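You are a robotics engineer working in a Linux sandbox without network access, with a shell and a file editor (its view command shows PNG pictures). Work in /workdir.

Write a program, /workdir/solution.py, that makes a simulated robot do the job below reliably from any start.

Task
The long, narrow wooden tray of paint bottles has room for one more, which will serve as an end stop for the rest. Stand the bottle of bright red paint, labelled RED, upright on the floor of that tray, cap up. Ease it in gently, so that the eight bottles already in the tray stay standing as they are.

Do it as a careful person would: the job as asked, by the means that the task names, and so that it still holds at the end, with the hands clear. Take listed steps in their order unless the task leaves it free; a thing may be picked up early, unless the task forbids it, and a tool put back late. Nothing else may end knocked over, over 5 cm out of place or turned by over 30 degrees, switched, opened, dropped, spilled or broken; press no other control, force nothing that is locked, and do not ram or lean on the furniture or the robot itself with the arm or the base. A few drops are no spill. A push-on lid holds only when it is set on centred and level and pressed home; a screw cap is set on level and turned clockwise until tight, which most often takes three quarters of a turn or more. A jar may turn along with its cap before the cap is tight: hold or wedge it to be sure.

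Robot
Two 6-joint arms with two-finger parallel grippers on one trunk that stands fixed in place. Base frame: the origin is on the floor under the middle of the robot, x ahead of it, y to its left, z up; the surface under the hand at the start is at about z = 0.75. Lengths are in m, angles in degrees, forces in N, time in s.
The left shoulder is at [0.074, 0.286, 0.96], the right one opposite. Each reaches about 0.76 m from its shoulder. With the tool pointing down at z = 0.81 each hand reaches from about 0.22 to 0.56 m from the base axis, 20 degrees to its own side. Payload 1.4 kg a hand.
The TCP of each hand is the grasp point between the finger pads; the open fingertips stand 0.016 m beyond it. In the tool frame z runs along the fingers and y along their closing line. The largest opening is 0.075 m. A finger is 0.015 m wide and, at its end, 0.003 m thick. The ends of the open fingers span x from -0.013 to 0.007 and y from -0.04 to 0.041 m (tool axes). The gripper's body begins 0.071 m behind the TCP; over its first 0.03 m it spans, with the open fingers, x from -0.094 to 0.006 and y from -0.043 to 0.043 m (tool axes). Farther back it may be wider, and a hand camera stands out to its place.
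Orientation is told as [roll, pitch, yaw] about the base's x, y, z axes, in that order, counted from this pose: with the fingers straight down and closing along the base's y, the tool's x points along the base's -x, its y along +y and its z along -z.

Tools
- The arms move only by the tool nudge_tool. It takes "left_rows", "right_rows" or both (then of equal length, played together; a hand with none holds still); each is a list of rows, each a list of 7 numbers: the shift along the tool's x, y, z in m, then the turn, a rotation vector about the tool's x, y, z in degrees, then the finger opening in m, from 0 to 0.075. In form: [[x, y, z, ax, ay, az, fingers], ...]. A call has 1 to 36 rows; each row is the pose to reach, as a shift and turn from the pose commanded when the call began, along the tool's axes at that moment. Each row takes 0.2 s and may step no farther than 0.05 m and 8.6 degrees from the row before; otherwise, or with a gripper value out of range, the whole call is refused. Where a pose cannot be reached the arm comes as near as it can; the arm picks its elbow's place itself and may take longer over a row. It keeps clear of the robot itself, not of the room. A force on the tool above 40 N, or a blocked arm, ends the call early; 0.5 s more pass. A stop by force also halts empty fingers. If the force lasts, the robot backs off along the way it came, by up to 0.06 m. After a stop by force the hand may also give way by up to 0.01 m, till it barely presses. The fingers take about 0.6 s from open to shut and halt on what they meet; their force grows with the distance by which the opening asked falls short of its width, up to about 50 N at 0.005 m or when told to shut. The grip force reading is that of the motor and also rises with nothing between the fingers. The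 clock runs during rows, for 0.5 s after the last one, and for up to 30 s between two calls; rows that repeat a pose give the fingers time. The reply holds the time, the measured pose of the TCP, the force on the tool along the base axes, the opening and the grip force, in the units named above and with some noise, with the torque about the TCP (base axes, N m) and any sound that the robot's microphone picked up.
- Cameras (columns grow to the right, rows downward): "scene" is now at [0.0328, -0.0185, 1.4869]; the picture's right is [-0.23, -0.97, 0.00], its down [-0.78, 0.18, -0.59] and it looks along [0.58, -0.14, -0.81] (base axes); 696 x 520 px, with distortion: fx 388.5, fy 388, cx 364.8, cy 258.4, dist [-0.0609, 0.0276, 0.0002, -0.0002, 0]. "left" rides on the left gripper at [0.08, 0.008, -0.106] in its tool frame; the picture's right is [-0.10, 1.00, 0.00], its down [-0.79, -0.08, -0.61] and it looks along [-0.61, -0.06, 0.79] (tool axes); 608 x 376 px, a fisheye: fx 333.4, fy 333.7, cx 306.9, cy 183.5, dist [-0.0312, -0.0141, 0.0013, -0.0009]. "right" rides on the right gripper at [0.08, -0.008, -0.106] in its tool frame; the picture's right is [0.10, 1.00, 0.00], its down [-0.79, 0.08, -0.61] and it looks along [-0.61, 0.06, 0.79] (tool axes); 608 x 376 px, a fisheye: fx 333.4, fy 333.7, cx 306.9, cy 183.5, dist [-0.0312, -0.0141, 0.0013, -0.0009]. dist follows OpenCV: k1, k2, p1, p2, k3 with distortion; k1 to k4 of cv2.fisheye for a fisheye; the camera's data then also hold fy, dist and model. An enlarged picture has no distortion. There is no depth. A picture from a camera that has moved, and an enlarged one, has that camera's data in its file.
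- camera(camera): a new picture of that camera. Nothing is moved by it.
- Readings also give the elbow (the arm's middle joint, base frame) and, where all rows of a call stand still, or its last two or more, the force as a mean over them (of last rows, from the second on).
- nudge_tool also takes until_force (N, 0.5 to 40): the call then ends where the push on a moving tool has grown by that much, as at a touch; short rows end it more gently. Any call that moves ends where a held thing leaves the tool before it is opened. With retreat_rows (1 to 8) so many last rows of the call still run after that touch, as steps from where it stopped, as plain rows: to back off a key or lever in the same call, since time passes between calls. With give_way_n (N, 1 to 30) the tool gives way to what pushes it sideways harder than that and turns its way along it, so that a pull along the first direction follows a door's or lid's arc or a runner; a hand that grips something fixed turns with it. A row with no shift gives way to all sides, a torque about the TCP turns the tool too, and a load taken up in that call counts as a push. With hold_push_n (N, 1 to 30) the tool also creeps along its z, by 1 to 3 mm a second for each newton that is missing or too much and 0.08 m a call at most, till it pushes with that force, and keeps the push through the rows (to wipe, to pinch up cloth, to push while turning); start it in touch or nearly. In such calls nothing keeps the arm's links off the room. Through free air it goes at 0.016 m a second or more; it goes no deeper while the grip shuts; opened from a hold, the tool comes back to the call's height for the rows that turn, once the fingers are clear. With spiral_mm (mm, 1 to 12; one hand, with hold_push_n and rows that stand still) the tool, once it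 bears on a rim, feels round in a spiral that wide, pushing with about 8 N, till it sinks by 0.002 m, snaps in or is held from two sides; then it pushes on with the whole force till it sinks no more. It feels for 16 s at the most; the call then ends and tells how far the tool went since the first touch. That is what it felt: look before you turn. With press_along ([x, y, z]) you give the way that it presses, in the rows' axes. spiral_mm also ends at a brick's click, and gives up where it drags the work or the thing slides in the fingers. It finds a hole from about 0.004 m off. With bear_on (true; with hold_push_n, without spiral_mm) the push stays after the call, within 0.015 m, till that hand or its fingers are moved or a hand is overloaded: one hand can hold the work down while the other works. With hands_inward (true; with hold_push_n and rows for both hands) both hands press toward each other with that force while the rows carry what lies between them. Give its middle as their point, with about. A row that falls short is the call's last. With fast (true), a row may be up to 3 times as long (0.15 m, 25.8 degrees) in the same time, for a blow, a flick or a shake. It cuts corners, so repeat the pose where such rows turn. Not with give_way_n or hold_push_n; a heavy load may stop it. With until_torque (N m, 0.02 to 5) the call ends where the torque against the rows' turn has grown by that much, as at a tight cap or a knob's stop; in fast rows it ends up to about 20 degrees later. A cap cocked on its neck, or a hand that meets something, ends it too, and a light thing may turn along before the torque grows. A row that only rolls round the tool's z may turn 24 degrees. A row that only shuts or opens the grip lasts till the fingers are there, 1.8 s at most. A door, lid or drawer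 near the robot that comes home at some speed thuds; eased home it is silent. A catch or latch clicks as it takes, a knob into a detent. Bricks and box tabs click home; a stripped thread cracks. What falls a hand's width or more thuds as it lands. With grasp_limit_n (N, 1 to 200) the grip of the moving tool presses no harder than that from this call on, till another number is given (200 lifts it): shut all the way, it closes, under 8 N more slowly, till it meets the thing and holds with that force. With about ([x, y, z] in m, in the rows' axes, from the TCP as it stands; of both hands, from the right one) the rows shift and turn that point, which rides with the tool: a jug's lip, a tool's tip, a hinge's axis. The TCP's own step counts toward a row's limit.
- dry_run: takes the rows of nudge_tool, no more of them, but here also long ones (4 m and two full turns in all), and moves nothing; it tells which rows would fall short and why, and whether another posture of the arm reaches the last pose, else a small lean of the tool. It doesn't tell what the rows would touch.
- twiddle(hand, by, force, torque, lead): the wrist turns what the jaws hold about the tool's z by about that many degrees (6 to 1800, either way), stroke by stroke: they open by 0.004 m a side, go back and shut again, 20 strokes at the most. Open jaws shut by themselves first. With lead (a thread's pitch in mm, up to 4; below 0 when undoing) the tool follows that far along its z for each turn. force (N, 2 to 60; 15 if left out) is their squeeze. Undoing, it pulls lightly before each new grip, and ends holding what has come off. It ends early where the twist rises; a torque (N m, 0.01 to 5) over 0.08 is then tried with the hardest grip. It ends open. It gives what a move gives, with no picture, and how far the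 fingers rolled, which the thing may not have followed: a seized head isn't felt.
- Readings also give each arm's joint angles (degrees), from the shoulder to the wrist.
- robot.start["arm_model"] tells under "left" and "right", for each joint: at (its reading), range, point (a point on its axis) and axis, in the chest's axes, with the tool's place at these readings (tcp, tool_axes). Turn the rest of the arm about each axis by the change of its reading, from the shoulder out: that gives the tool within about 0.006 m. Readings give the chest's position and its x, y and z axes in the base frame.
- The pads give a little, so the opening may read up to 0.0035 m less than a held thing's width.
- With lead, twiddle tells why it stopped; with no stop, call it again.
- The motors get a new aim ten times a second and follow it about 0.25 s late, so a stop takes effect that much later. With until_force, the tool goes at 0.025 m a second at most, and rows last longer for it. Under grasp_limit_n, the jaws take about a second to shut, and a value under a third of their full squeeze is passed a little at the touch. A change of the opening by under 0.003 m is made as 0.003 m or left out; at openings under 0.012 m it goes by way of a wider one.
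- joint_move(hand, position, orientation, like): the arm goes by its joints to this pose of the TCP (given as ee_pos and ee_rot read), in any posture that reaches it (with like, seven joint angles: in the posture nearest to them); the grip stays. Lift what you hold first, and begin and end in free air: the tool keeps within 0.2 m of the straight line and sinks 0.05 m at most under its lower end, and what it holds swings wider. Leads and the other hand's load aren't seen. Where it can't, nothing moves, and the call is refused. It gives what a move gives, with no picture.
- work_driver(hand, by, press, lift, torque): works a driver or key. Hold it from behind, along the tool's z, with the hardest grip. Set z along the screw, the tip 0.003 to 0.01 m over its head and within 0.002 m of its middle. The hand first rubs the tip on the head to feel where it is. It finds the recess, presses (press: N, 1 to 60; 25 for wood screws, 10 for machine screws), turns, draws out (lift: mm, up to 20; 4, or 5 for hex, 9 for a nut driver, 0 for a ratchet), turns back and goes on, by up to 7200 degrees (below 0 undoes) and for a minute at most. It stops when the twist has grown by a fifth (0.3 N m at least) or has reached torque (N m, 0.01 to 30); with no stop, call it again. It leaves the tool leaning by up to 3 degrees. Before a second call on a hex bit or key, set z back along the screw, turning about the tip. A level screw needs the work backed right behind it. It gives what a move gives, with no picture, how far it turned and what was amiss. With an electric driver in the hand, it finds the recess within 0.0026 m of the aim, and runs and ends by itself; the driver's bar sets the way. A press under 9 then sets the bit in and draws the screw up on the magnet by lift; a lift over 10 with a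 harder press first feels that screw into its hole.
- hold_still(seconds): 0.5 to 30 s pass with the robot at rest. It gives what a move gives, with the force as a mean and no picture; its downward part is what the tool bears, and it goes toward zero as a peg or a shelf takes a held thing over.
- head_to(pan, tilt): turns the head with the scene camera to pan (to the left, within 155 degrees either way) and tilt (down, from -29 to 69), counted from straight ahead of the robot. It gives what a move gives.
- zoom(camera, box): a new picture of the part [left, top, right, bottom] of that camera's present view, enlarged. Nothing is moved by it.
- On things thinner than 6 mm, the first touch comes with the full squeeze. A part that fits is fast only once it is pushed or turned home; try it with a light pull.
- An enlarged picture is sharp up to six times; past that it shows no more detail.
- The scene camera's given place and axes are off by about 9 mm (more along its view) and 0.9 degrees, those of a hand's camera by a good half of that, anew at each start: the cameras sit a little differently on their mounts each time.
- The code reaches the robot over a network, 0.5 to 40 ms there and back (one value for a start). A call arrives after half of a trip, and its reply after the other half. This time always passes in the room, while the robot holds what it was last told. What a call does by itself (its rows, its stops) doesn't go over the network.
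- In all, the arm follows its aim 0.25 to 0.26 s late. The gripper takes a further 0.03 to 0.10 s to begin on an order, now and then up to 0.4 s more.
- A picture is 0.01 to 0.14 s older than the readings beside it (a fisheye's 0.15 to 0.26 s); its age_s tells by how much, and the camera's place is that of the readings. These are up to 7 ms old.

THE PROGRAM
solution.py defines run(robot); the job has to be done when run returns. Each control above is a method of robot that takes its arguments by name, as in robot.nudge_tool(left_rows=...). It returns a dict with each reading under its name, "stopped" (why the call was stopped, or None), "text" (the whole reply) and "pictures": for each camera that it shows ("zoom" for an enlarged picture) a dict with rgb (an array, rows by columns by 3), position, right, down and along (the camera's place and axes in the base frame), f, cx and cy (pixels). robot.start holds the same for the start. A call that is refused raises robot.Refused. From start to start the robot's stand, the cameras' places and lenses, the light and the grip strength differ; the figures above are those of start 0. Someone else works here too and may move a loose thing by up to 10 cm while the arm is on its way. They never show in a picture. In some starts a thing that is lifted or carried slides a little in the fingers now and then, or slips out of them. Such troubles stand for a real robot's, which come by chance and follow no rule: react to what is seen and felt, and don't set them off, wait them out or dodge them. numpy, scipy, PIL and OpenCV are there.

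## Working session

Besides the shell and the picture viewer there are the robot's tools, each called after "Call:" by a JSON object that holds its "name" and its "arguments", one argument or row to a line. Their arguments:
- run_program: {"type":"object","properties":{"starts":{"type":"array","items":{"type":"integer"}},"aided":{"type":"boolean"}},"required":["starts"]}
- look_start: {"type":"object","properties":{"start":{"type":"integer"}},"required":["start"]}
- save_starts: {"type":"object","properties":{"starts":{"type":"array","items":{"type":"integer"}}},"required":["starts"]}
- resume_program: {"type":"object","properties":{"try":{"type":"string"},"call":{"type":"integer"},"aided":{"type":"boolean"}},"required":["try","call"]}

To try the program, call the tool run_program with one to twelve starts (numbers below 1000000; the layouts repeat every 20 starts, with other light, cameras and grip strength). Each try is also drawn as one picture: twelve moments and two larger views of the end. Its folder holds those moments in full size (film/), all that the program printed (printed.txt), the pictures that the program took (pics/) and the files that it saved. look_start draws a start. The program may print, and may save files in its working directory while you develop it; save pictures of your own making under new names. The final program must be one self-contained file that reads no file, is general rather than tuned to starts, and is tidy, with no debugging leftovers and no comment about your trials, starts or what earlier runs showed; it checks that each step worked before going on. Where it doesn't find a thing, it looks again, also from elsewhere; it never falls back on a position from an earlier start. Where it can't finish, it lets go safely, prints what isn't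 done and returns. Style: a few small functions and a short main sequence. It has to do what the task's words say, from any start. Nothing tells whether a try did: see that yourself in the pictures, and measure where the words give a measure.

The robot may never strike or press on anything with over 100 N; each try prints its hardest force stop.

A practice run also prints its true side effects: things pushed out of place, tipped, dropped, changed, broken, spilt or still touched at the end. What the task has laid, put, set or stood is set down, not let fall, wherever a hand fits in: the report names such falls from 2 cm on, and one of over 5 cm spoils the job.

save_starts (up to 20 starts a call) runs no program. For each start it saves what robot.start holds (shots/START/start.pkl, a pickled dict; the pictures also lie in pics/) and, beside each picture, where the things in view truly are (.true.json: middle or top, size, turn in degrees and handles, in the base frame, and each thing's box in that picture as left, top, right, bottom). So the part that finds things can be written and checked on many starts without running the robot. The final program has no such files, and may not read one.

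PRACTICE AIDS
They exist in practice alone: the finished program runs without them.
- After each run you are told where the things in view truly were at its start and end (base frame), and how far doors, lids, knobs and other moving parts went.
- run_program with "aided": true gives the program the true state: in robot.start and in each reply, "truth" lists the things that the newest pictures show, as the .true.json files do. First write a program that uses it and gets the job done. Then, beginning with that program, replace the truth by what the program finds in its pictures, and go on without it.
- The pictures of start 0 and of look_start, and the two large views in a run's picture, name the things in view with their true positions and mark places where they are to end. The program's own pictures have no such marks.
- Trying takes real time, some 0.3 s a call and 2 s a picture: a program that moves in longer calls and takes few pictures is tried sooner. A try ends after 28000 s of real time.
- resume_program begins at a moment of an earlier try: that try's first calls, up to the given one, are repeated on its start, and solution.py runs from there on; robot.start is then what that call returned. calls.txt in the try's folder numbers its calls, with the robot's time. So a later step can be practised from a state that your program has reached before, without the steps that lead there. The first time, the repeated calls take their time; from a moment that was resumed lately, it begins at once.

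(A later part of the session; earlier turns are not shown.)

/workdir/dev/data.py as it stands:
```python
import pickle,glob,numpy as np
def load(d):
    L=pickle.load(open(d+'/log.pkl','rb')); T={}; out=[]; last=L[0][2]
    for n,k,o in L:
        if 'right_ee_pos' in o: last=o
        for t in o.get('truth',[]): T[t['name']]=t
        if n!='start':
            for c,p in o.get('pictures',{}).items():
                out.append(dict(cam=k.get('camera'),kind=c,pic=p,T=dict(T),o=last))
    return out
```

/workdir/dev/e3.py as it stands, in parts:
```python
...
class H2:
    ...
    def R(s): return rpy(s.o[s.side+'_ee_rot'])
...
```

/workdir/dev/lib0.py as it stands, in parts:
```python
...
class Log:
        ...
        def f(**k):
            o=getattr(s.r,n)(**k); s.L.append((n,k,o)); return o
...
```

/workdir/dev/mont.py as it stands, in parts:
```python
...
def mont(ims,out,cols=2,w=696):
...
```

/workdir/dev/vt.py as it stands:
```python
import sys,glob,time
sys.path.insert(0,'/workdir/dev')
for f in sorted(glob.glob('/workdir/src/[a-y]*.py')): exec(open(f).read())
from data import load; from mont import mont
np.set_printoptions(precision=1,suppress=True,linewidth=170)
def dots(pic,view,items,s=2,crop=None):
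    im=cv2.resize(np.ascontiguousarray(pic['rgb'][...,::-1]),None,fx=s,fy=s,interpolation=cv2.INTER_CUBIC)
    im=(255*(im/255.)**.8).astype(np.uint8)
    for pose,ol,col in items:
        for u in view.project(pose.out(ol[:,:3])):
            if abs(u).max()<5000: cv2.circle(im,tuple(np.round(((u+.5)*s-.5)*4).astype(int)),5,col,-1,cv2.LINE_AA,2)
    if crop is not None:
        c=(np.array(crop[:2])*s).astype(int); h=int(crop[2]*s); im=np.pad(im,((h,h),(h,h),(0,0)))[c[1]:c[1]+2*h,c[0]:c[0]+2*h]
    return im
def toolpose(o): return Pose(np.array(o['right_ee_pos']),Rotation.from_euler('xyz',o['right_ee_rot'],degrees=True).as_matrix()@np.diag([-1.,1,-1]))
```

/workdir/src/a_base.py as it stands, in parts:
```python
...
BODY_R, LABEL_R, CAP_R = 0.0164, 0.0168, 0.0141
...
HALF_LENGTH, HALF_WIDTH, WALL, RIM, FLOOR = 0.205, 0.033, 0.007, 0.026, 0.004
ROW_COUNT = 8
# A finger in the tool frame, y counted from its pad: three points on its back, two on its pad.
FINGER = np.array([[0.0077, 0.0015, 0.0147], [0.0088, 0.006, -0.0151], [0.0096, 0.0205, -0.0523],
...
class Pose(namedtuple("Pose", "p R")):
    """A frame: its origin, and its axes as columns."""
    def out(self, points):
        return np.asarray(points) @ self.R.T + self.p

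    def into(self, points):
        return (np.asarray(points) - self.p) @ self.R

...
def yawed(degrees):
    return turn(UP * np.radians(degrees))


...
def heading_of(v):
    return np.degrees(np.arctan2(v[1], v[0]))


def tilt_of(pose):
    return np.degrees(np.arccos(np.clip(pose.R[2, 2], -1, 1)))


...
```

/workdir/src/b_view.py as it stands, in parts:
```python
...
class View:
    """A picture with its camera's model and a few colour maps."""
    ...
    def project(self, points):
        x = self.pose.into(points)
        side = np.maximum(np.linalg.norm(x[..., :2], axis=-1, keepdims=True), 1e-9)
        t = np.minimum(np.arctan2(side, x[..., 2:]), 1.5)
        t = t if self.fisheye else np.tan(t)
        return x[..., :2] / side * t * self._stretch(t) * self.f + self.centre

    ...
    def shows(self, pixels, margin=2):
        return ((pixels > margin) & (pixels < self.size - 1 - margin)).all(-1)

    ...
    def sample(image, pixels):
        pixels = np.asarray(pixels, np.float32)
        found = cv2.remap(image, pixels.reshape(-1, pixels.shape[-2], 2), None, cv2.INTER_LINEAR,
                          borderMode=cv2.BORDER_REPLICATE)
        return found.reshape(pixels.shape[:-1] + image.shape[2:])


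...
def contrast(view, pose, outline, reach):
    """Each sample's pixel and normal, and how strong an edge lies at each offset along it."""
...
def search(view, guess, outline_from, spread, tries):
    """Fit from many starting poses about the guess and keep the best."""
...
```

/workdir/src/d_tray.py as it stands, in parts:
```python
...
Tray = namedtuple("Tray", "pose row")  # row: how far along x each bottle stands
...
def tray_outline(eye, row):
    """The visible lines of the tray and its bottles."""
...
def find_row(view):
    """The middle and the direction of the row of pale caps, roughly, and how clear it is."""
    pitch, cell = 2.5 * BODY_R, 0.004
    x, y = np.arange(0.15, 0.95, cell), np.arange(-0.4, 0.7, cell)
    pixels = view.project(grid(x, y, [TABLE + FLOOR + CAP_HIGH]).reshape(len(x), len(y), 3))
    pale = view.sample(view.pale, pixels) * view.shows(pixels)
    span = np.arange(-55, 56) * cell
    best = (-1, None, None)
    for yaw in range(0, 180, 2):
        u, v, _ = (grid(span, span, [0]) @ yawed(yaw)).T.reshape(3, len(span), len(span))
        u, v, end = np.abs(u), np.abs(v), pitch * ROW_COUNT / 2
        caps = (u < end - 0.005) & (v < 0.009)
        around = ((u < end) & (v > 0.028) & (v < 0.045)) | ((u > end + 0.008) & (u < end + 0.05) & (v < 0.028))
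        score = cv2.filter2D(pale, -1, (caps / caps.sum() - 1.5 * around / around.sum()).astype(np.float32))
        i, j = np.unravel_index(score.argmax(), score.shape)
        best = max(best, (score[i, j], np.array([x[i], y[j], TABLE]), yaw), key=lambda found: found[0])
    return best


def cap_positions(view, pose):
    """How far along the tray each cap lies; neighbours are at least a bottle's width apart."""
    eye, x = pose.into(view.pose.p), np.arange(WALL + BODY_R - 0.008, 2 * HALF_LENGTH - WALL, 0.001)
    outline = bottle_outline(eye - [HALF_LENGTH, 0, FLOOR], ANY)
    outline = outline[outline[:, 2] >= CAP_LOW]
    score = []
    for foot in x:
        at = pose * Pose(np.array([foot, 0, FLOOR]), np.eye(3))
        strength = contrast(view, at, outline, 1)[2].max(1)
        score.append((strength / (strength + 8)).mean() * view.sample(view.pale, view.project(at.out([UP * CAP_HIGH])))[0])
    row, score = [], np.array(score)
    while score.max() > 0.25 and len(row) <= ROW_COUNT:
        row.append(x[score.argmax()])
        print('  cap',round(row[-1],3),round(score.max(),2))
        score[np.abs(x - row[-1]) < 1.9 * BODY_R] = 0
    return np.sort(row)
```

```bash
cd /workdir && cat dev/kin.py dev/lib0.py dev/e3.py
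```

```text
import numpy as np
from scipy.spatial.transform import Rotation as Rot
from scipy.optimize import least_squares
DOWN=np.diag([-1.,1,-1])
def rot(v): return Rot.from_rotvec(v).as_matrix()
def rpy(r): return Rot.from_euler('xyz',r,degrees=True).as_matrix()@DOWN
def tool(head,tilt,roll=0):
    # tool z leans toward heading by tilt
    return rot([0,0,np.radians(head)])@rot([0,-np.radians(tilt),0])@rot([0,0,np.radians(roll)])@DOWN
class Arm:
    def __init__(s,start,hand):
        m=start['arm_model'][hand]; k=[0,1,3,4,5,6]
        C=np.array(start['chest axes']).T; c=np.array(start['chest position'])
        s.at=np.array(m['at'])[k]; s.rng=np.array(m['range'])[k]
        s.pt=np.array(m['point'])[k]@C.T+c; s.ax=np.array(m['axis'])[k]@C.T
        s.ax/=np.linalg.norm(s.ax,axis=1)[:,None]
        s.tcp=C@np.array(m['tcp'])+c; s.R=Rot.from_matrix(C@np.array(m['tool_axes']).T).as_matrix()
    def fk(s,q,full=False):
        R=np.eye(3); t=np.zeros(3); P=[];A=[]
        for p,a,d in zip(s.pt,s.ax,np.radians(q-s.at)):
            P.append(R@p+t);A.append(R@a)
            r=rot(a*d); t=t+R@(p-r@p); R=R@r
        if full: return R@s.tcp+t,R@s.R,np.array(P),np.array(A)
        return R@s.tcp+t,R@s.R
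    def ik(s,p,R,q0=None):
        q=np.array(s.at if q0 is None else q0,float)
        for i in range(60):
            pp,RR,P,A=s.fk(q,True)
            e=np.r_[p-pp,0.2*Rot.from_matrix(R@RR.T).as_rotvec()]
            if np.linalg.norm(e)<1e-4: break
            J=np.vstack([np.cross(A,pp-P).T,0.2*A.T])
            dq=np.degrees(np.linalg.solve(J.T@J+1e-5*np.eye(6),J.T@e))
            dq*=min(1,20/np.abs(dq).max())
            q=np.clip(q+dq,s.rng[:,0],s.rng[:,1])
        return q,np.linalg.norm(e)
import pickle
class Log:
    def __init__(s,robot): s.r=robot; s.L=[('start',{},robot.start)]; s.start=robot.start; s.Refused=robot.Refused
    def __getattr__(s,n):
        def f(**k):
            o=getattr(s.r,n)(**k); s.L.append((n,k,o)); return o
        return f
    def save(s): pickle.dump(s.L,open('log.pkl','wb'))
class Hand:
    def __init__(s,robot,side):
        s.robot=robot;s.side=side;s.last=robot.start
        s.p,s.R=s.meas(); s.gap=0.075
    def meas(s,o=None):
        o=o or s.last
        return np.array(o[s.side+'_ee_pos']),rpy(o[s.side+'_ee_rot'])
    def rows(s,p,R,gap,step=0.03,ang=6):
        d=s.R.T@(p-s.p); w=Rot.from_matrix(s.R.T@R).as_rotvec(degrees=True)
        n=int(max(1,np.ceil(np.linalg.norm(d)/step),np.ceil(np.linalg.norm(w)/ang)))
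        return [[*map(float,d*k/n),*map(float,w*k/n),gap] for k in range(1,n+1)]
    def go(s,p,R=None,gap=None,step=0.03,ang=6,hold=0,**k):
        p=np.array(p,float);R=s.R if R is None else R; gap=s.gap if gap is None else gap
        rows=s.rows(p,R,gap,step,ang); rows+=[rows[-1]]*hold
        s.last=s.robot.nudge_tool(**{s.side+'_rows':rows},**k)
        s.p,s.R,s.gap=p,R,gap
        mp,mR=s.meas()
        print(s.side,'t',s.last['clock'],'cmd',p.round(4),'err',((mp-p)*1000).round(1),Rot.from_matrix(mR@R.T).as_rotvec(degrees=True).round(1),'F',s.last[s.side+'_contact_force'],'gap',s.last[s.side+'_finger_gap'],s.last[s.side+'_finger_force'],s.last['stopped'],list(s.last.get('pictures',{})))
        return s.last
def truth(o):
    return {t['name']:t for t in o.get('truth',[])} if isinstance(o.get('truth'),list) else o.get('truth')
import sys
class H2:
    def __init__(s,robot,side):
        s.robot=robot;s.side=side;s.o=robot.start; s.gap=0.075
    @property
    def p(s): return np.array(s.o[s.side+'_ee_pos'])
    @property
    def R(s): return rpy(s.o[s.side+'_ee_rot'])
    def go(s,p,R=None,gap=None,step=0.03,ang=6,hold=0,tol=None,**k):
        p=np.array(p,float);R=s.R if R is None else R; s.gap=s.gap if gap is None else gap
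        for i in range(3 if tol else 1):
            d=s.R.T@(p-s.p); w=Rot.from_matrix(s.R.T@R).as_rotvec(degrees=True)
            n=int(max(1,np.ceil(np.linalg.norm(d)/step),np.ceil(np.linalg.norm(w)/ang)))
            rows=[[*map(float,d*k/n),*map(float,w*k/n),s.gap] for k in range(1,n+1)]; rows+=[rows[-1]]*hold
            s.o=s.robot.nudge_tool(**{s.side+'_rows':rows},**k)
            print(s.side,'t',s.o['clock'],'cmd',p.round(4),'err',((s.p-p)*1000).round(1),Rot.from_matrix(s.R@R.T).as_rotvec(degrees=True).round(1),'F',s.o[s.side+'_contact_force'],'gap',s.o[s.side+'_finger_gap'],s.o[s.side+'_finger_force'],s.o['stopped'],[l for l in s.o['text'].split('\n') if 'sound' in l or 'heard' in l])
            if tol and np.linalg.norm(s.p-p)<tol: break
def run(robot):
    robot=Log(robot); out=sys.stdout; sys.stdout=open('dbg.txt','w')
    try: main(robot)
    finally: robot.save(); sys.stdout.close(); sys.stdout=out
def hv(head): return np.array([np.cos(np.radians(head)),np.sin(np.radians(head)),0])
def hd(b): return np.degrees(np.arctan2(b[1]+.3,b[0]-.06))
def main(robot):
    T={}
    def look(c='right'):
        o=robot.camera(camera=c)
        for t in o['truth']: T[t['name']]=t
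        t={t['name']:t for t in o['truth']}.get('red paint bottle')
        if t: print('   red',t['centre'],t['tilt'],t['yaw'],'rel',((np.array(t['centre'])-R.p)*1000).round(1))
        return o
    red=lambda: np.array(T['red paint bottle']['centre'])
    for t in robot.start['truth']: T[t['name']]=t
    L=H2(robot,'left');R=H2(robot,'right')
    L.go([L.p[0],L.p[1],1.0])
    L.go([.22,.50,1.0],tool(50,0))
    R.go([R.p[0],R.p[1],1.02])
    R.go([.25,-.47,1.02],tool(-30,0))
    robot.head_to(pan=0,tilt=58)
    o=look('scene')
    cam=Cam(o['pictures']['scene'])
    br=np.array(T['brown paint bottle']['centre'])
    for P,h in ((red(),60),(br+[.07,.07,0],120),(br,60)):
        c=cam.proj(P)
        z=robot.zoom(camera='scene',box=[int(c[0]-h),int(c[1]-h*.75),int(c[0]+h),int(c[1]+h*.75)])
    b=red(); head=hd(b)
    R.go([b[0]-.12,b[1],.98],tool(head,20))
    R.go(b+[0,0,.10]-hv(head)*.10,tool(head,42))
    look(); b=red(); head=hd(b)
    R.go(b+[0,0,.04]-hv(head)*.06,tool(head,42))
    look()
    if np.linalg.norm(red()-b)>.005: print('MOVED');look('scene'); return
    R.go(b+[0,0,.012],step=.015,tol=.002)
    look()
    if np.linalg.norm(red()-b)>.005: print('MOVED');look('scene'); return
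    R.go(R.p,gap=0,hold=1)
    look()
    def hop(g,head):
        R.go(g-(red()-R.p),tool(head,42),step=.012)
        if R.o['right_finger_force']<10: R.o=robot.hold_still(seconds=.5)
        look()
        return R.o['right_finger_gap']>.02
    ok=hop(red()+[0,0,.032],head)
    c=np.array(T['brown paint bottle']['centre'])+np.array([-1,-1,0])*.036
    hv0=hd(c)-8; view=np.array([.06,-.3,0])+hv(hv0)*(np.hypot(c[0]-.06,c[1]+.3)-.01)+[0,0,.835]
    mid=np.array([b[0]+.03,b[1]+.25,.828])
    for tgt in (mid,view):
        a=red(); n=int(np.ceil(np.linalg.norm(tgt-a)/.045))
        for k in range(1,n+1):
            g=a+(tgt-a)*k/n
            ok=ok and hop(g,hd(g))
    if ok:
        robot.zoom(camera='right',box=[250,0,500,250])
        c=np.array(T['brown paint bottle']['centre'])+np.array([-1,-1,0])*.036
        ok=hop((c+view)/2*[1,1,0]+[0,0,.835],hd(c)-4) and hop(c+[0,0,.036],hd(c)) and hop(c+[0,0,.033],hd(c)) and hop(c+[0,0,.01],hd(c))
    if ok:
        for i in range(5):
            R.go(R.p+[0,0,-.004],hold=1); look()
        R.go(R.p,gap=.06,hold=2)
        look()
    else:
        print('LOST'); R.go(R.p,gap=.075,hold=2)
    R.go(R.p-hv(hd(R.p))*.06+[0,0,.04],step=.015)
    look()
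    R.go(R.p-hv(hd(R.p))*.04+[0,0,.08])
    R.go([.25,-.47,1.02],tool(-30,0))
    o=look('scene')
    c=cam.proj(red());h=60
    z=robot.zoom(camera='scene',box=[int(c[0]-h),int(c[1]-h*.75),int(c[0]+h),int(c[1]+h*.75)])
```

```bash
cd /workdir && cat dev/t4.py dev/t5.py; cat runs/005_start3/dbg.txt | cut -c1-200; ls runs/005_start3 runs/005_start3/pics | head -60
```

```text
exec(open('dev/vt.py').read())
import pickle
from scipy.optimize import least_squares
np.set_printoptions(precision=2)
V=[]
for s in range(20):
    o=pickle.load(open(f'shots/{s}/start.pkl','rb')); pic=o['pictures']['right']; v=View(pic); v.pose=toolpose(o).inverse()*v.pose; V.append((v,.0375,pic))
for s in (1,3,4,5,6,7,8,9):
    d=load(f'runs/005_start{s}')[4]; v=View(d['pic']); v.pose=toolpose(d['o']).inverse()*v.pose; V.append((v,.0375,d['pic']))
v=V[0][0]
def tri(l,r):
    f=lambda x:np.r_[v.project(x*[1,-1,1])+[4.7,2]-l,v.project(x)+[4.7,2]-r]
    r=least_squares(f,[0,.04,0.]); return r.x-[0,.0375,0]
P=np.array([tri([223,150.4],[395,162.3]),tri([201.3,186.8],[412,203]),tri([122.8,254.6],[487,281])])
def onplane(u):
    r=v.ray(np.array(u)-[4.7,2]); return v.pose.p+r*(.0375-v.pose.p[1])/r[1]-[0,.0375,0]
P=np.vstack([P,onplane([387.3,180.5]),onplane([384.5,320])]); print(P*1000)
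def finger_outline(P,half=.0375):
    Q=P+[0,half,0]
    ol=np.vstack([straight(Q[0],Q[1],[0,1,0],DARK,8),straight(Q[1],Q[2],[0,1,0],DARK,14),straight(Q[3],Q[4],[0,-1,0],DARK,14)])
    return np.vstack([ol,ol*[1,-1,1,1,-1,1,1,-1,1,1]])
I=Pose(np.zeros(3),np.eye(3)); sp=np.array([.004,.004,.004,.006,.006,.006])
for it in range(5):
    F=[search(v,I,lambda p:finger_outline(P),sp,10) for v,h,_ in V]
    off=np.array([f[0].p for f in F]); print(it,np.mean([f[1] for f in F]),min(f[1] for f in F),off.mean(0)*1000,off.std(0)*1000)
    P=P+off.mean(0)*[1,0,1]; F=[(f[0].shifted(-off.mean(0)*[1,0,1]),f[1]) for f in F]
    M=[]
    for (v,h,_),(p,q) in zip(V,F):
        px,n,st=contrast(v,p,finger_outline(P),5); j=st[:,1:-1].argmax(1)+1; K=np.arange(len(j)); b,c,a=st[K,j-1],st[K,j],st[K,j+1]
        M.append((v,p,px+n*np.clip(j-5+(a-b)/np.maximum(4*c-2*a-2*b,1e-6),-5,5)[:,None],n,c>8))
    def res(x):
        X=x.reshape(5,3)/1000; ol=finger_outline(X)
        return np.concatenate([(((v.project(p.out(ol[:,:3]))-t)*n).sum(1))[m] for v,p,t,n,m in M]+[(X-P).ravel()*1000*2,X[3:,1]*1e5])
    r=least_squares(res,P.ravel()*1000,loss='soft_l1'); P=r.x.reshape(5,3)/1000; print('rms',np.median(abs(r.fun)))
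print(repr((P).round(4).tolist())); print(off*1000)
mont([dots(V[i][2],V[i][0],[(F[i][0],finger_outline(P),(0,255,0))],2)[200:,160:1100] for i in (2,17,21,23)],'/tmp/a.png',2,780)
exec(open('dev/vt.py').read())
I=Pose(np.zeros(3),np.eye(3)); sp=np.array([.005,.004,.004,.006,.006,.006])
for s in (1,3,4,5,6,7,8,9):
    D=load(f'runs/005_start{s}'); o=[]
    for d in D[4:6]:
        v=View(d['pic']); v.pose=toolpose(d['o']).inverse()*v.pose
        f,q=search(v,I,lambda p:finger_outline(.075),sp,12); o.append((f.p*1000,round(float(q),2)))
    print(s,*o,end=' ')
    for d in D[7],D[12]:
        v=View(d['pic']); v.pose=f.inverse()*toolpose(d['o']).inverse()*v.pose
        g=bottle_guesses(v,[np.array([-.67,0,-.74])],lambda o,r,dist,a:dist)[0][1]; p,q=fit_bottle(v,g,[.02,.02,.02,.1,.1,.1])
        b=p.into(np.zeros(3)); c=p.out([0,0,b[2]])
        print('| h',round(b[2]*1000,1),'off',c*1000,'ax',np.degrees([np.arcsin(p.R[1,2]),np.arctan2(-p.R[0,2],-p.R[2,2])]),round(q,2),end=' ')
    print()
    v=View(D[0]['pic']); t=time.time(); sc,mid,yaw=find_row(v); br=np.array(D[0]['T']['brown paint bottle']['centre'])
    print('    row',round(float(sc),2),(mid-br)[:2]*1000-101.5,yaw,round(time.time()-t,1))
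left t 1.1 cmd [0.3199 0.0907 1.    ] err [-0.6  0.8 -2.5] [ 0.3  0.4 -0.1] F [-3.5, 1.4, -4.0] gap 0.0751 0.1 None []
left t 4.7 cmd [0.22 0.5  1.  ] err [-0.4 -1.2 -2. ] [-0.2 -0.2  0.2] F [-3.5, -5.9, -3.6] gap 0.0751 0.1 None []
right t 6.0 cmd [ 0.3826 -0.2702  1.02  ] err [-2.  -1.7 -6.4] [ 0.   0.2 -0.1] F [-4.8, 0.5, -4.5] gap 0.0751 0.1 None []
right t 8.2 cmd [ 0.25 -0.47  1.02] err [2.1 3.3 4.6] [-0.   0.1 -0.2] F [0.1, 1.3, -2.3] gap 0.0751 0.1 None []
   red [0.44, -0.359, 0.793] 0 111.0 rel [ 187.9  107.7 -231.6]
right t 11.1 cmd [ 0.32  -0.359  0.98 ] err [ 0.7 -3.2  1.7] [0.3 0.2 0.6] F [3.3, -2.3, 3.3] gap 0.0751 0.0 None []
right t 12.4 cmd [ 0.3412 -0.3437  0.893 ] err [ 2.8 -1.4  0. ] [-0.2 -0.2 -0.2] F [3.5, -0.5, 2.1] gap 0.0751 0.2 None []
   red [0.44, -0.359, 0.793] 0 111.0 rel [  96.   -13.9 -100. ]
right t 13.6 cmd [ 0.3807 -0.3498  0.833 ] err [-4.3  1.2  2.2] [-0.2 -0.5 -0.1] F [-1.2, 0.2, 2.4] gap 0.0751 0.0 None []
   red [0.44, -0.359, 0.793] 0 111.0 rel [ 63.6 -10.4 -42.2]
right t 15.2 cmd [ 0.44  -0.359  0.805] err [-2.9  1.2 -3.1] [0.2 0.7 0.2] F [-6.2, 0.2, 2.1] gap 0.0751 0.0 None []
right t 15.9 cmd [ 0.44  -0.359  0.805] err [-0.3  0.4 -1.2] [0.1 0.1 0.1] F [-4.2, 1.0, 1.6] gap 0.0751 0.1 None []
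   red [0.44, -0.359, 0.793] 0 111.0 rel [  0.3  -0.4 -10.8]
right t 17.3 cmd [ 0.4397 -0.3586  0.8038] err [ 0.8 -0.1  0.6] [-0.2 -0.2 -0. ] F [-1.9, -0.3, 0.6] gap 0.0294 53.7 None []
   red [0.441, -0.359, 0.793] 1 110.0 rel [  0.5  -0.3 -11.4]
right t 18.4 cmd [ 0.4405 -0.3587  0.8364] err [-3.3 -0.1 -6.3] [-0.   0.9 -0.2] F [-3.1, 1.6, -2.1] gap 0.0294 53.1 None []
   red [0.437, -0.358, 0.818] 2 110.0 rel [ -0.2   0.8 -12.1]
right t 19.8 cmd [ 0.4427 -0.3173  0.8318] err [ 1.1 -0.8  1.2] [ 0.1  0.3 -0.3] F [2.7, -0.2, -1.1] gap 0.0294 52.6 None []
   red [0.443, -0.318, 0.821] 1 116.0 rel [ -0.8   0.1 -12. ]
right t 21.2 cmd [ 0.4488 -0.2751  0.8333] err [-0.4 -1.2  3.2] [-0.  -0.6  0.1] F [-6.9, -1.0, -0.3] gap 0.0294 53.5 None []
   red [0.448, -0.276, 0.825] 1 123.0 rel [ -0.4   0.3 -11.5]
right t 22.6 cmd [ 0.4539 -0.2338  0.8345] err [ 2.4 -1.   3.3] [ 0.2 -0.6  0.1] F [-2.0, -1.0, 0.8] gap 0.0294 53.1 None []
   red [0.455, -0.235, 0.826] 1 128.0 rel [ -1.3  -0.2 -11.8]
right t 23.9 cmd [ 0.4603 -0.1918  0.8365] err [0.8 1.  0.4] [-0.1 -0.2  0. ] F [-5.3, -1.5, -0.1] gap 0.0294 53.5 None []
   red [0.46, -0.191, 0.825] 1 134.0 rel [ -1.1  -0.2 -11.9]
right t 25.3 cmd [ 0.4656 -0.1503  0.8382] err [ 0.  -1.2  0.5] [-0.1 -0.1 -0.4] F [-3.4, -1.8, -0.7] gap 0.0294 53.3 None []
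   red [0.464, -0.152, 0.826] 1 139.0 rel [ -1.6  -0.5 -12.7]
right t 26.7 cmd [ 0.4716 -0.1085  0.8407] err [-0.1  0.3  0.3] [-0.2  0.1 -0. ] F [-6.0, -2.8, -0.3] gap 0.0294 52.8 None []
   red [0.47, -0.109, 0.828] 1 144.0 rel [ -1.5  -0.8 -13. ]
right t 28.1 cmd [ 0.4602 -0.0705  0.8428] err [ 0.5 -1.7 -2.2] [-0.1  0.3  0. ] F [-2.1, -0.1, 0.2] gap 0.0294 52.9 None []
   red [0.458, -0.073, 0.827] 1 149.0 rel [ -2.7  -0.8 -13.5]
right t 29.5 cmd [ 0.4501 -0.0328  0.845 ] err [-2.2  1.8 -0.6] [ 0.1 -0.2  0.2] F [-4.3, -4.2, 0.2] gap 0.0294 52.4 None []
   red [0.446, -0.032, 0.83] 1 153.0 rel [ -1.9  -1.  -14.4]
right t 30.8 cmd [0.438  0.0051 0.8476] err [ 2.2 -2.   0.7] [ 0.   0.  -0.3] F [-5.2, -5.8, -0.2] gap 0.0294 52.9 None []
   red [0.438, 0.002, 0.834] 1 157.0 rel [ -2.2  -1.1 -14.3]
right t 32.2 cmd [0.427  0.0429 0.8493] err [0.4 1.8 0.5] [-0.1 -0.2  0.4] F [-4.4, -4.6, -0.4] gap 0.0294 53.3 None []
   red [0.425, 0.043, 0.834] 1 162.0 rel [ -2.4  -1.7 -15.8]
right t 33.4 cmd [0.4048 0.0711 0.8508] err [-2.7 -2.4 -1.2] [-0.1  0.3  0.1] F [-2.2, -3.9, -0.4] gap 0.0294 53.0 None []
   red [0.399, 0.067, 0.834] 1 166.0 rel [ -3.1  -1.7 -15.6]
right t 34.6 cmd [0.3831 0.0987 0.8486] err [ 1.  -0.5 -0. ] [ 0.2 -0.  -0.2] F [-4.1, -8.1, -0.1] gap 0.0294 53.4 None []
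   red [0.381, 0.096, 0.832] 1 170.0 rel [ -3.1  -2.2 -16.6]
right t 35.4 cmd [0.3831 0.0992 0.8466] err [0.9 0.4 0.9] [ 0.2 -0.1  0.1] F [-2.4, -5.0, -0.7] gap 0.0294 53.1 None []
   red [0.381, 0.098, 0.83] 1 170.0 rel [ -3.   -1.6 -17.5]
right t 36.4 cmd [0.383  0.0986 0.8245] err [2.  2.1 4. ] [ 0.1 -0.2  0. ] F [-0.1, -0.3, 1.8] gap 0.0294 52.9 None []
   red [0.382, 0.099, 0.812] 1 170.0 rel [ -3.   -1.7 -16.5]
right t 37.3 cmd [0.385  0.1007 0.8245] err [-0.5 -0.2 -1.6] [-0.2  0.2 -0. ] F [-0.2, -1.0, 1.8] gap 0.0294 53.1 None []
   red [0.382, 0.098, 0.806] 1 170.0 rel [ -2.5  -2.5 -16.9]
right t 38.3 cmd [0.3845 0.1005 0.8189] err [0.9 1.1 2.8] [ 0.2 -0.2  0. ] F [0.5, -0.4, 1.5] gap 0.0294 53.0 None []
   red [0.383, 0.1, 0.805] 1 170.0 rel [ -2.4  -1.6 -16.7]
right t 39.3 cmd [0.3854 0.1016 0.8177] err [-0.6 -0.2 -0.2] [-0.1  0.1 -0. ] F [1.3, 0.7, 1.0] gap 0.0294 53.5 None []
   red [0.382, 0.099, 0.8] 1 170.0 rel [ -2.8  -2.4 -17.5]
right t 40.3 cmd [0.3848 0.1014 0.8135] err [1.  0.9 0.6] [ 0.2 -0.2  0. ] F [-0.4, -0.7, 2.2] gap 0.0294 52.2 None []
   red [0.383, 0.1, 0.797] 1 170.0 rel [ -2.8  -2.3 -17.1]
right t 41.2 cmd [0.3858 0.1023 0.8101] err [1.3 2.2 3.6] [ 0.5 -0.4  0. ] F [-0.1, -0.1, 2.1] gap 0.0294 53.0 None []
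   red [0.385, 0.102, 0.797] 0 170.0 rel [ -2.1  -2.5 -16.7]
right t 42.6 cmd [0.3871 0.1045 0.8137] err [ 0.3 -0.2 -0.1] [0.  0.1 0.1] F [-0.3, -1.3, 2.2] gap 0.0602 0.1 None []
   red [0.385, 0.102, 0.797] 0 170.0 rel [ -2.4  -2.3 -16.6]
right t 44.2 cmd [0.3496 0.0577 0.8536] err [-0.2  2.2 -9.8] [-0.6  0.2  0.1] F [3.4, 3.8, -2.3] gap 0.0602 0.1 None []
   red [0.385, 0.102, 0.797] 0 170.0 rel [ 35.6  42.1 -46.8]
right t 45.4 cmd [0.3243 0.0287 0.9238] err [-0.5 -0.6 -0.5] [-0.4  0.3  0.1] F [4.5, 3.5, -0.8] gap 0.0602 0.0 None []
right t 49.5 cmd [ 0.25 -0.47  1.02] err [-4.1  0.6 -0.8] [ 0.4 -0.6  0.1] F [-1.9, 4.3, -4.2] gap 0.0602 0.0 None []
   red [0.385, 0.102, 0.797] 0 170.0 rel [ 139.1  571.4 -222.2]
runs/005_start3:
calls.txt
dbg.txt
film
film.png
log.pkl
pics
printed.txt
solution.py

runs/005_start3/pics:
000_left.json
000_left.png
000_right.json
000_right.png
000_scene.json
000_scene.png
007_scene.json
007_scene.png
008_zoom.json
008_zoom.png
009_zoom.json
009_zoom.png
010_zoom.json
010_zoom.png
013_right.json
013_right.png
015_right.json
015_right.png
019_right.json
019_right.png
021_right.json
021_right.png
023_right.json
023_right.png
025_right.json
025_right.png
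028_right.json
028_right.png
030_right.json
030_right.png
032_right.json
032_right.png
034_right.json
034_right.png
037_right.json
037_right.png
039_right.json
039_right.png
041_right.json
041_right.png
043_right.json
043_right.png
046_right.json
046_right.png
047_zoom.json
047_zoom.png
049_right.json
049_right.png
051_right.json
```

```bash
cd /workdir && cat > dev/t6.py <<'E'
exec(open('/workdir/dev/vt.py').read())
D=load('runs/005_start3')
for i,d in enumerate(D): print(i,d['cam'],d['kind'],d['pic']['rgb'].shape, d['o']['right_ee_pos'])
iv=[i for i,d in enumerate(D) if d['cam']=='right' and d['kind']=='zoom'][0]
ims=[D[k]['pic']['rgb'][...,::-1].copy() for k in (0,2,3,iv-1,iv+2,iv+4)]
mont(ims,'/tmp/m.png',2,696)
print(D[0]['T'].keys())
for k,v in D[0]['T'].items():
    if 'tray' in k or 'red' in k: print(v)
E
python3 dev/t6.py
```

```text
0 scene scene (520, 696, 3) [0.252, -0.4668, 1.0246]
1 scene zoom (517, 696, 3) [0.252, -0.4668, 1.0246]
2 scene zoom (517, 696, 3) [0.252, -0.4668, 1.0246]
3 scene zoom (517, 696, 3) [0.252, -0.4668, 1.0246]
4 right right (376, 608, 3) [0.344, -0.3451, 0.893]
5 right right (376, 608, 3) [0.3764, -0.3486, 0.8352]
6 right right (376, 608, 3) [0.4397, -0.3586, 0.8038]
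7 right right (376, 608, 3) [0.4405, -0.3587, 0.8044]
8 right right (376, 608, 3) [0.4372, -0.3588, 0.8301]
9 right right (376, 608, 3) [0.4438, -0.3181, 0.833]
10 right right (376, 608, 3) [0.4484, -0.2763, 0.8365]
11 right right (376, 608, 3) [0.4563, -0.2348, 0.8378]
12 right right (376, 608, 3) [0.4611, -0.1908, 0.8369]
13 right right (376, 608, 3) [0.4656, -0.1515, 0.8387]
14 right right (376, 608, 3) [0.4715, -0.1082, 0.841]
15 right right (376, 608, 3) [0.4607, -0.0722, 0.8405]
16 right right (376, 608, 3) [0.4479, -0.031, 0.8444]
17 right right (376, 608, 3) [0.4402, 0.0031, 0.8483]
18 right right (376, 608, 3) [0.4274, 0.0447, 0.8498]
19 right zoom (608, 608, 3) [0.4274, 0.0447, 0.8498]
20 right right (376, 608, 3) [0.4021, 0.0687, 0.8496]
21 right right (376, 608, 3) [0.3841, 0.0982, 0.8486]
22 right right (376, 608, 3) [0.384, 0.0996, 0.8475]
23 right right (376, 608, 3) [0.385, 0.1007, 0.8285]
24 right right (376, 608, 3) [0.3845, 0.1005, 0.8229]
25 right right (376, 608, 3) [0.3854, 0.1016, 0.8217]
26 right right (376, 608, 3) [0.3848, 0.1014, 0.8175]
27 right right (376, 608, 3) [0.3858, 0.1023, 0.8141]
28 right right (376, 608, 3) [0.3871, 0.1045, 0.8137]
29 right right (376, 608, 3) [0.3874, 0.1043, 0.8136]
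30 right right (376, 608, 3) [0.3494, 0.0599, 0.8438]
31 scene scene (520, 696, 3) [0.2459, -0.4694, 1.0192]
32 scene zoom (517, 696, 3) [0.2459, -0.4694, 1.0192]
dict_keys(['red paint bottle', 'bottle tray', 'brown paint flip lid', 'red paint flip lid', 'brown paint bottle cap', 'red paint bottle cap', 'black paint flip lid', 'black paint bottle cap', 'brown paint bottle', 'orange-tipped pen', 'teal paint flip lid', 'black paint bottle', 'white paint flip lid', 'teal paint bottle cap', 'white paint bottle cap', 'butterfly painting', 'orange-tipped pen cap', 'yellow paint flip lid', 'teal paint bottle', 'yellow paint bottle cap', 'yellow paint bottle', 'rose window painting', 'blue-tipped pen cap', 'blue-tipped pen', 'rubber stamp', 'short dotting tool', 'red-tipped pen', 'pink paint flip lid'])
{'name': 'red paint bottle', 'centre': [0.44, -0.359, 0.793], 'size': [0.033, 0.033, 0.086], 'yaw': 111.0, 'tilt': 0, 'foot_top_z': [0.75, 0.836]}
{'name': 'bottle tray', 'top': [0.495, 0.212, 0.754], 'size': [0.396, 0.052], 'yaw': -135.0}
{'name': 'red paint flip lid', 'centre': [0.441, -0.359, 0.845], 'handles': [[0.454, -0.354, 0.847]], 'moves': 'turns', 'axis': [0.35, -0.94, 0.0], 'pivot': [0.427, -0.364, 0.842], 'now': -0.0, 'shut_open': [0.0, 150.0]}
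{'name': 'red paint bottle cap', 'centre': [0.44, -0.359, 0.832], 'size': [0.028, 0.028, 0.019], 'yaw': 111.0, 'tilt': 0, 'foot_top_z': [0.823, 0.842]}
{'name': 'red-tipped pen', 'centre': [0.54, -0.513, 0.755], 'size': [0.01, 0.011, 0.134], 'yaw': 143.0, 'tilt': 90, 'foot_top_z': [0.75, 0.76]}
```

View /tmp/m.png

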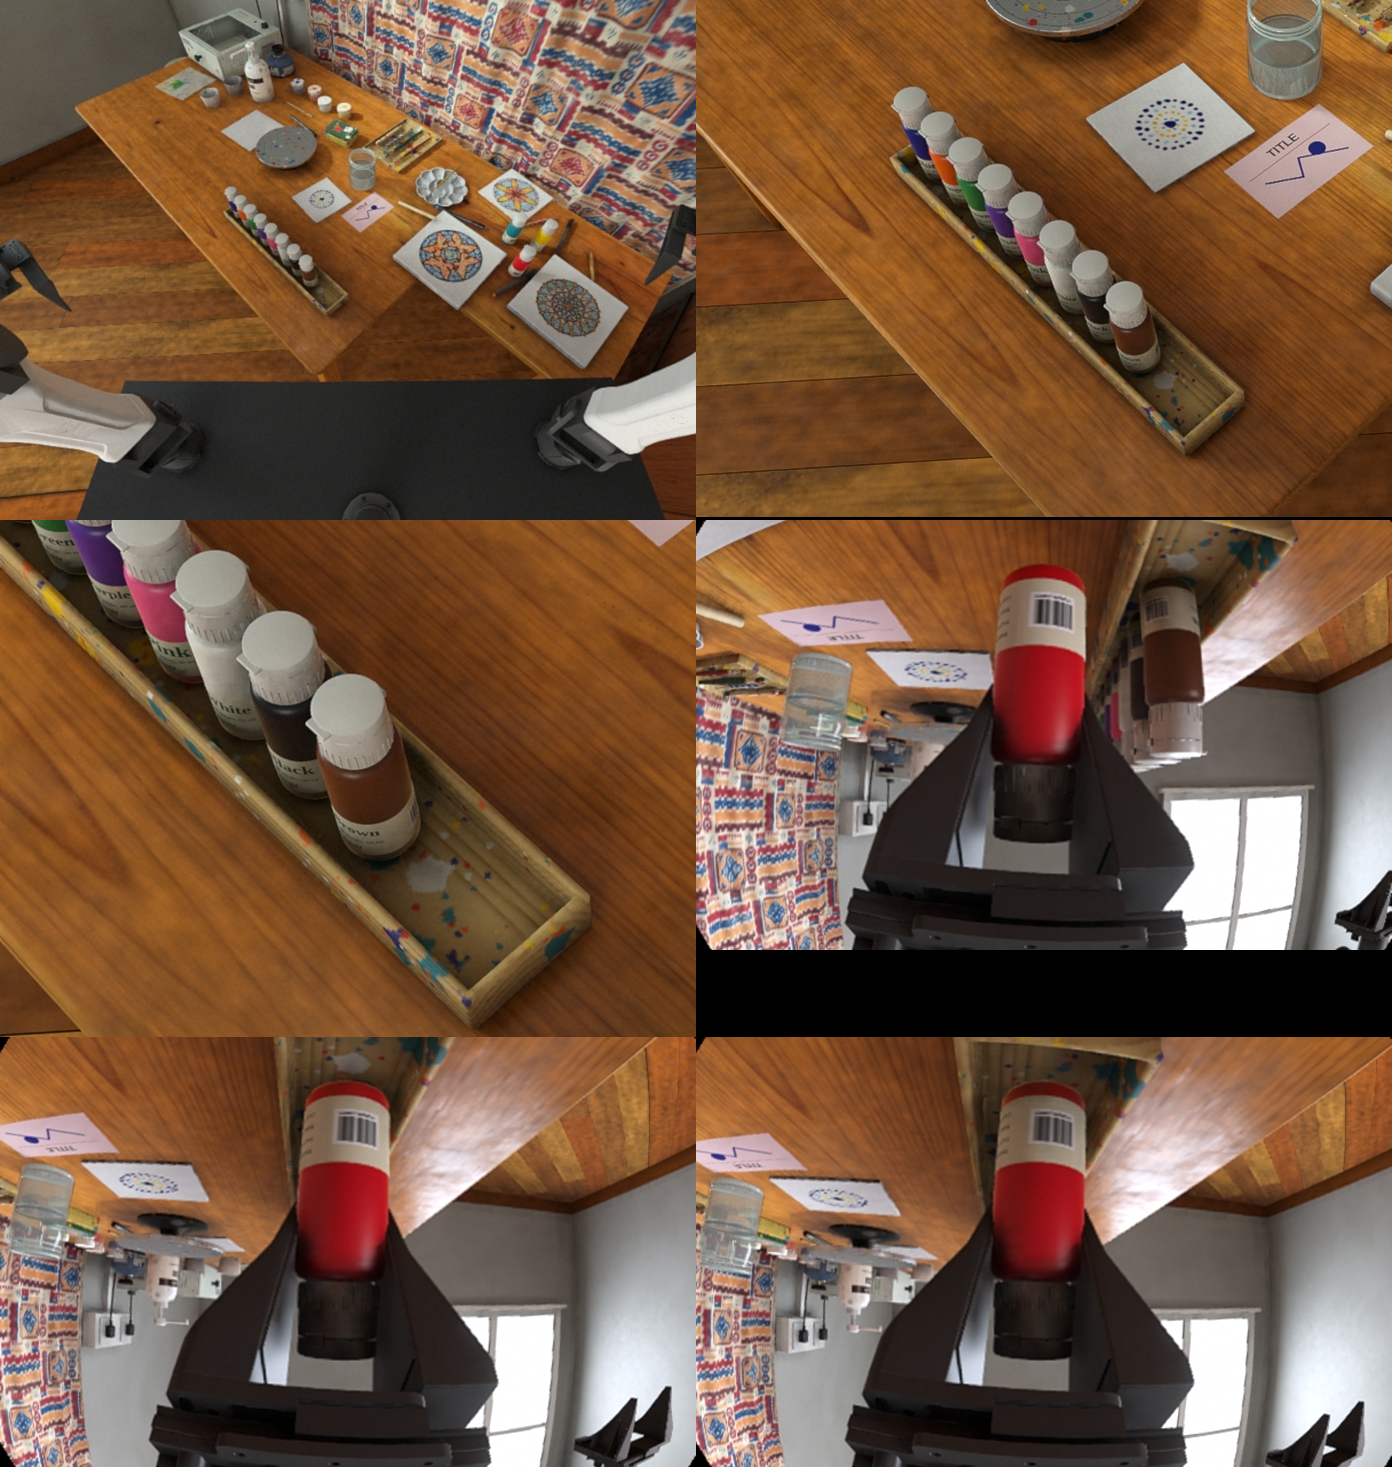

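```bash
cd /workdir && python3 - <<'E'
s=open('src/d_tray.py').read()
s=s.replace("        print('  cap',round(row[-1],3),round(score.max(),2))\n","")
s+='''def fit_tray(view, guess, spread, tries, covers=()):
    """The tray near a guess, and how well it fits. covers: point sets that hide part of the view."""
    hidden = np.zeros(view.size[::-1], np.float32)
    for points in covers:
        cv2.fillConvexPoly(hidden, cv2.convexHull(view.project(points).astype(np.int32)), 1.0)
    hidden = cv2.dilate(hidden, np.ones((11, 11), np.uint8))

    def outline_from(pose):
        lines = tray_outline(pose.into(view.pose.p), guess.row)
        return lines[view.sample(hidden, view.project(pose.out(lines[:, :3]))) < 0.5]

    pose, support = search(view, guess.pose, outline_from, spread, tries)
    return Tray(pose, guess.row), support


def tray_guesses(middle, yaw):
    """The two ways a tray can lie round a row of bottles that stands at one of its ends."""
    row = 2 * HALF_LENGTH - WALL - PITCH * (np.arange(ROW_COUNT, 0, -1) - 0.5)
    return [Tray(Pose(middle - R[:, 0] * row.mean(), R), row) for R in (yawed(yaw), yawed(yaw + 180))]


'''
s=s.replace("    pitch, cell = 2.5 * BODY_R, 0.004\n","    cell = 0.004\n").replace("pitch * ROW_COUNT","PITCH * ROW_COUNT")
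open('src/d_tray.py','w').write(s)
s=open('src/a_base.py').read()
s=s.replace("ROW_COUNT = 8\n","ROW_COUNT, PITCH = 8, 2.5 * BODY_R\n")
open('src/a_base.py','w').write(s)
E
cat > dev/t7.py <<'E'
exec(open('/workdir/dev/vt.py').read())
np.set_printoptions(precision=1)
ims=[]
for s in (1,3,4,5,6,7,8,9):
    D=load(f'runs/005_start{s}')
    v=View(D[0]['pic']); t=time.time(); sc,mid,yaw=find_row(v)
    z=View(D[2]['pic'])
    F=[fit_tray(z,g,[.012,.012,.006,.012,.012,.03],12) for g in tray_guesses(mid,yaw)]
    tr,q=max(F,key=lambda f:f[1])
    br=np.array(D[0]['T']['brown paint bottle']['centre'])
    row=cap_positions(z,tr.pose)
    print(s,[round(float(f[1]),2) for f in F],(tr.pose.out([tr.row[0],0,.047])-br)*1000,round(heading_of(tr.pose.R[:,0]),1),round(tilt_of(tr.pose),1),row*1000,round(time.time()-t,1))
    ims.append(dots(D[2]['pic'],z,[(tr.pose,tray_outline(tr.pose.into(z.pose.p),tr.row),(0,255,0))],2))
print(tr.row*1000)
mont(ims[:2],'/tmp/a.png',2,900)
E
python3 dev/t7.py
```

```text
1 [0.61, 0.6] [-7.7  6.6 18.6] 45.1 1.3 [ 95.4 137.4 179.4 220.4 261.4 302.4 343.4 384.4] 0.7
3 [0.61, 0.62] [202.3 199.4   1.4] -134.5 0.3 [ 94.4 136.4 176.4 216.4 258.4 300.4 342.4 382.4] 0.7
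4 [0.62, 0.63] [197.3 203.6  16.5] -134.3 0.3 [ 93.4 135.4 176.4 216.4 258.4 299.4 340.4 382.4] 0.6
5 [0.65, 0.65] [196.  195.2   3.8] -135.2 0.4 [ 95.4 135.4 176.4 219.4 258.4 299.4 340.4 382.4] 0.6
6 [0.66, 0.65] [6.1 3.1 0.1] 45.7 0.7 [ 96.4 136.4 177.4 219.4 261.4 301.4 342.4 384.4] 0.7
7 [0.61, 0.62] [215.9 202.8   4.6] -135.5 0.1 [ 96.4 135.4 176.4 217.4 258.4 299.4 340.4 382.4] 0.6
8 [0.65, 0.66] [189.4 194.9   1.6] -134.7 0.8 [ 93.4 135.4 175.4 217.4 258.4 298.4 339.4 383.4] 0.7
9 [0.63, 0.64] [219.3 182.4   5.6] -135.3 0.3 [ 94.4 136.4 175.4 217.4 258.4 300.4 342.4 382.4] 0.6
[ 95.5 136.5 177.5 218.5 259.5 300.5 341.5 382.5]
```

```bash
cd /workdir && python3 - <<'E'
s=open('src/d_tray.py').read()
s=s.replace('''    pose, support = search(view, guess.pose, outline_from, spread, tries)
    return Tray(pose, guess.row), support
''','''    pose, support = search(view, guess.pose, outline_from, spread, tries)
    lines = outline_from(pose)
    end = lines[(lines[:, 0] < guess.row[0] - 2 * BODY_R) & view.shows(view.project(pose.out(lines[:, :3])), 5)]
    if len(end) < 8:
        return Tray(pose, guess.row), 0.0
    strength = contrast(view, pose, end, 1)[2].max(1)
    return Tray(pose, guess.row), np.sqrt(support * np.mean(strength**2 / (strength**2 + 8**2)))
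''')
open('src/d_tray.py','w').write(s)
E
python3 dev/t7.py
```

```text
1 [0.72, 0.43] [-7.7  6.6 18.6] 45.1 1.3 [ 95.4 137.4 179.4 220.4 261.4 302.4 343.4 384.4] 0.6
3 [0.73, 0.44] [ 3.8 -4.1 -2.2] 45.6 0.5 [ 95.4 135.4 177.4 220.4 261.4 302.4 341.4 383.4] 0.6
4 [0.73, 0.44] [-0.2  0.  12.4] 45.7 0.4 [ 95.4 137.4 179.4 220.4 261.4 301.4 343.4 384.4] 0.6
5 [0.76, 0.52] [-4.5 -4.9  0.7] 44.8 0.4 [ 41.4  95.4 137.4 178.4 219.4 261.4 301.4 342.4 382.4] 0.6
6 [0.71, 0.47] [6.1 3.1 0.1] 45.7 0.7 [ 96.4 136.4 177.4 219.4 261.4 301.4 342.4 384.4] 0.6
7 [0.72, 0.44] [15.2  3.5 -0.9] 44.6 0.5 [ 95.4 137.4 179.4 220.4 261.4 301.4 343.4 383.4] 0.6
8 [0.76, 0.54] [-6.1 -5.  -3.2] 45.4 0.3 [ 96.4 137.4 179.4 220.4 261.4 302.4 342.4 384.4] 0.6
9 [0.73, 0.44] [ 19.4 -17.7  -0. ] 44.8 0.6 [ 95.4 135.4 178.4 220.4 261.4 302.4 341.4 382.4] 0.6
[ 95.5 136.5 177.5 218.5 259.5 300.5 341.5 382.5]
```

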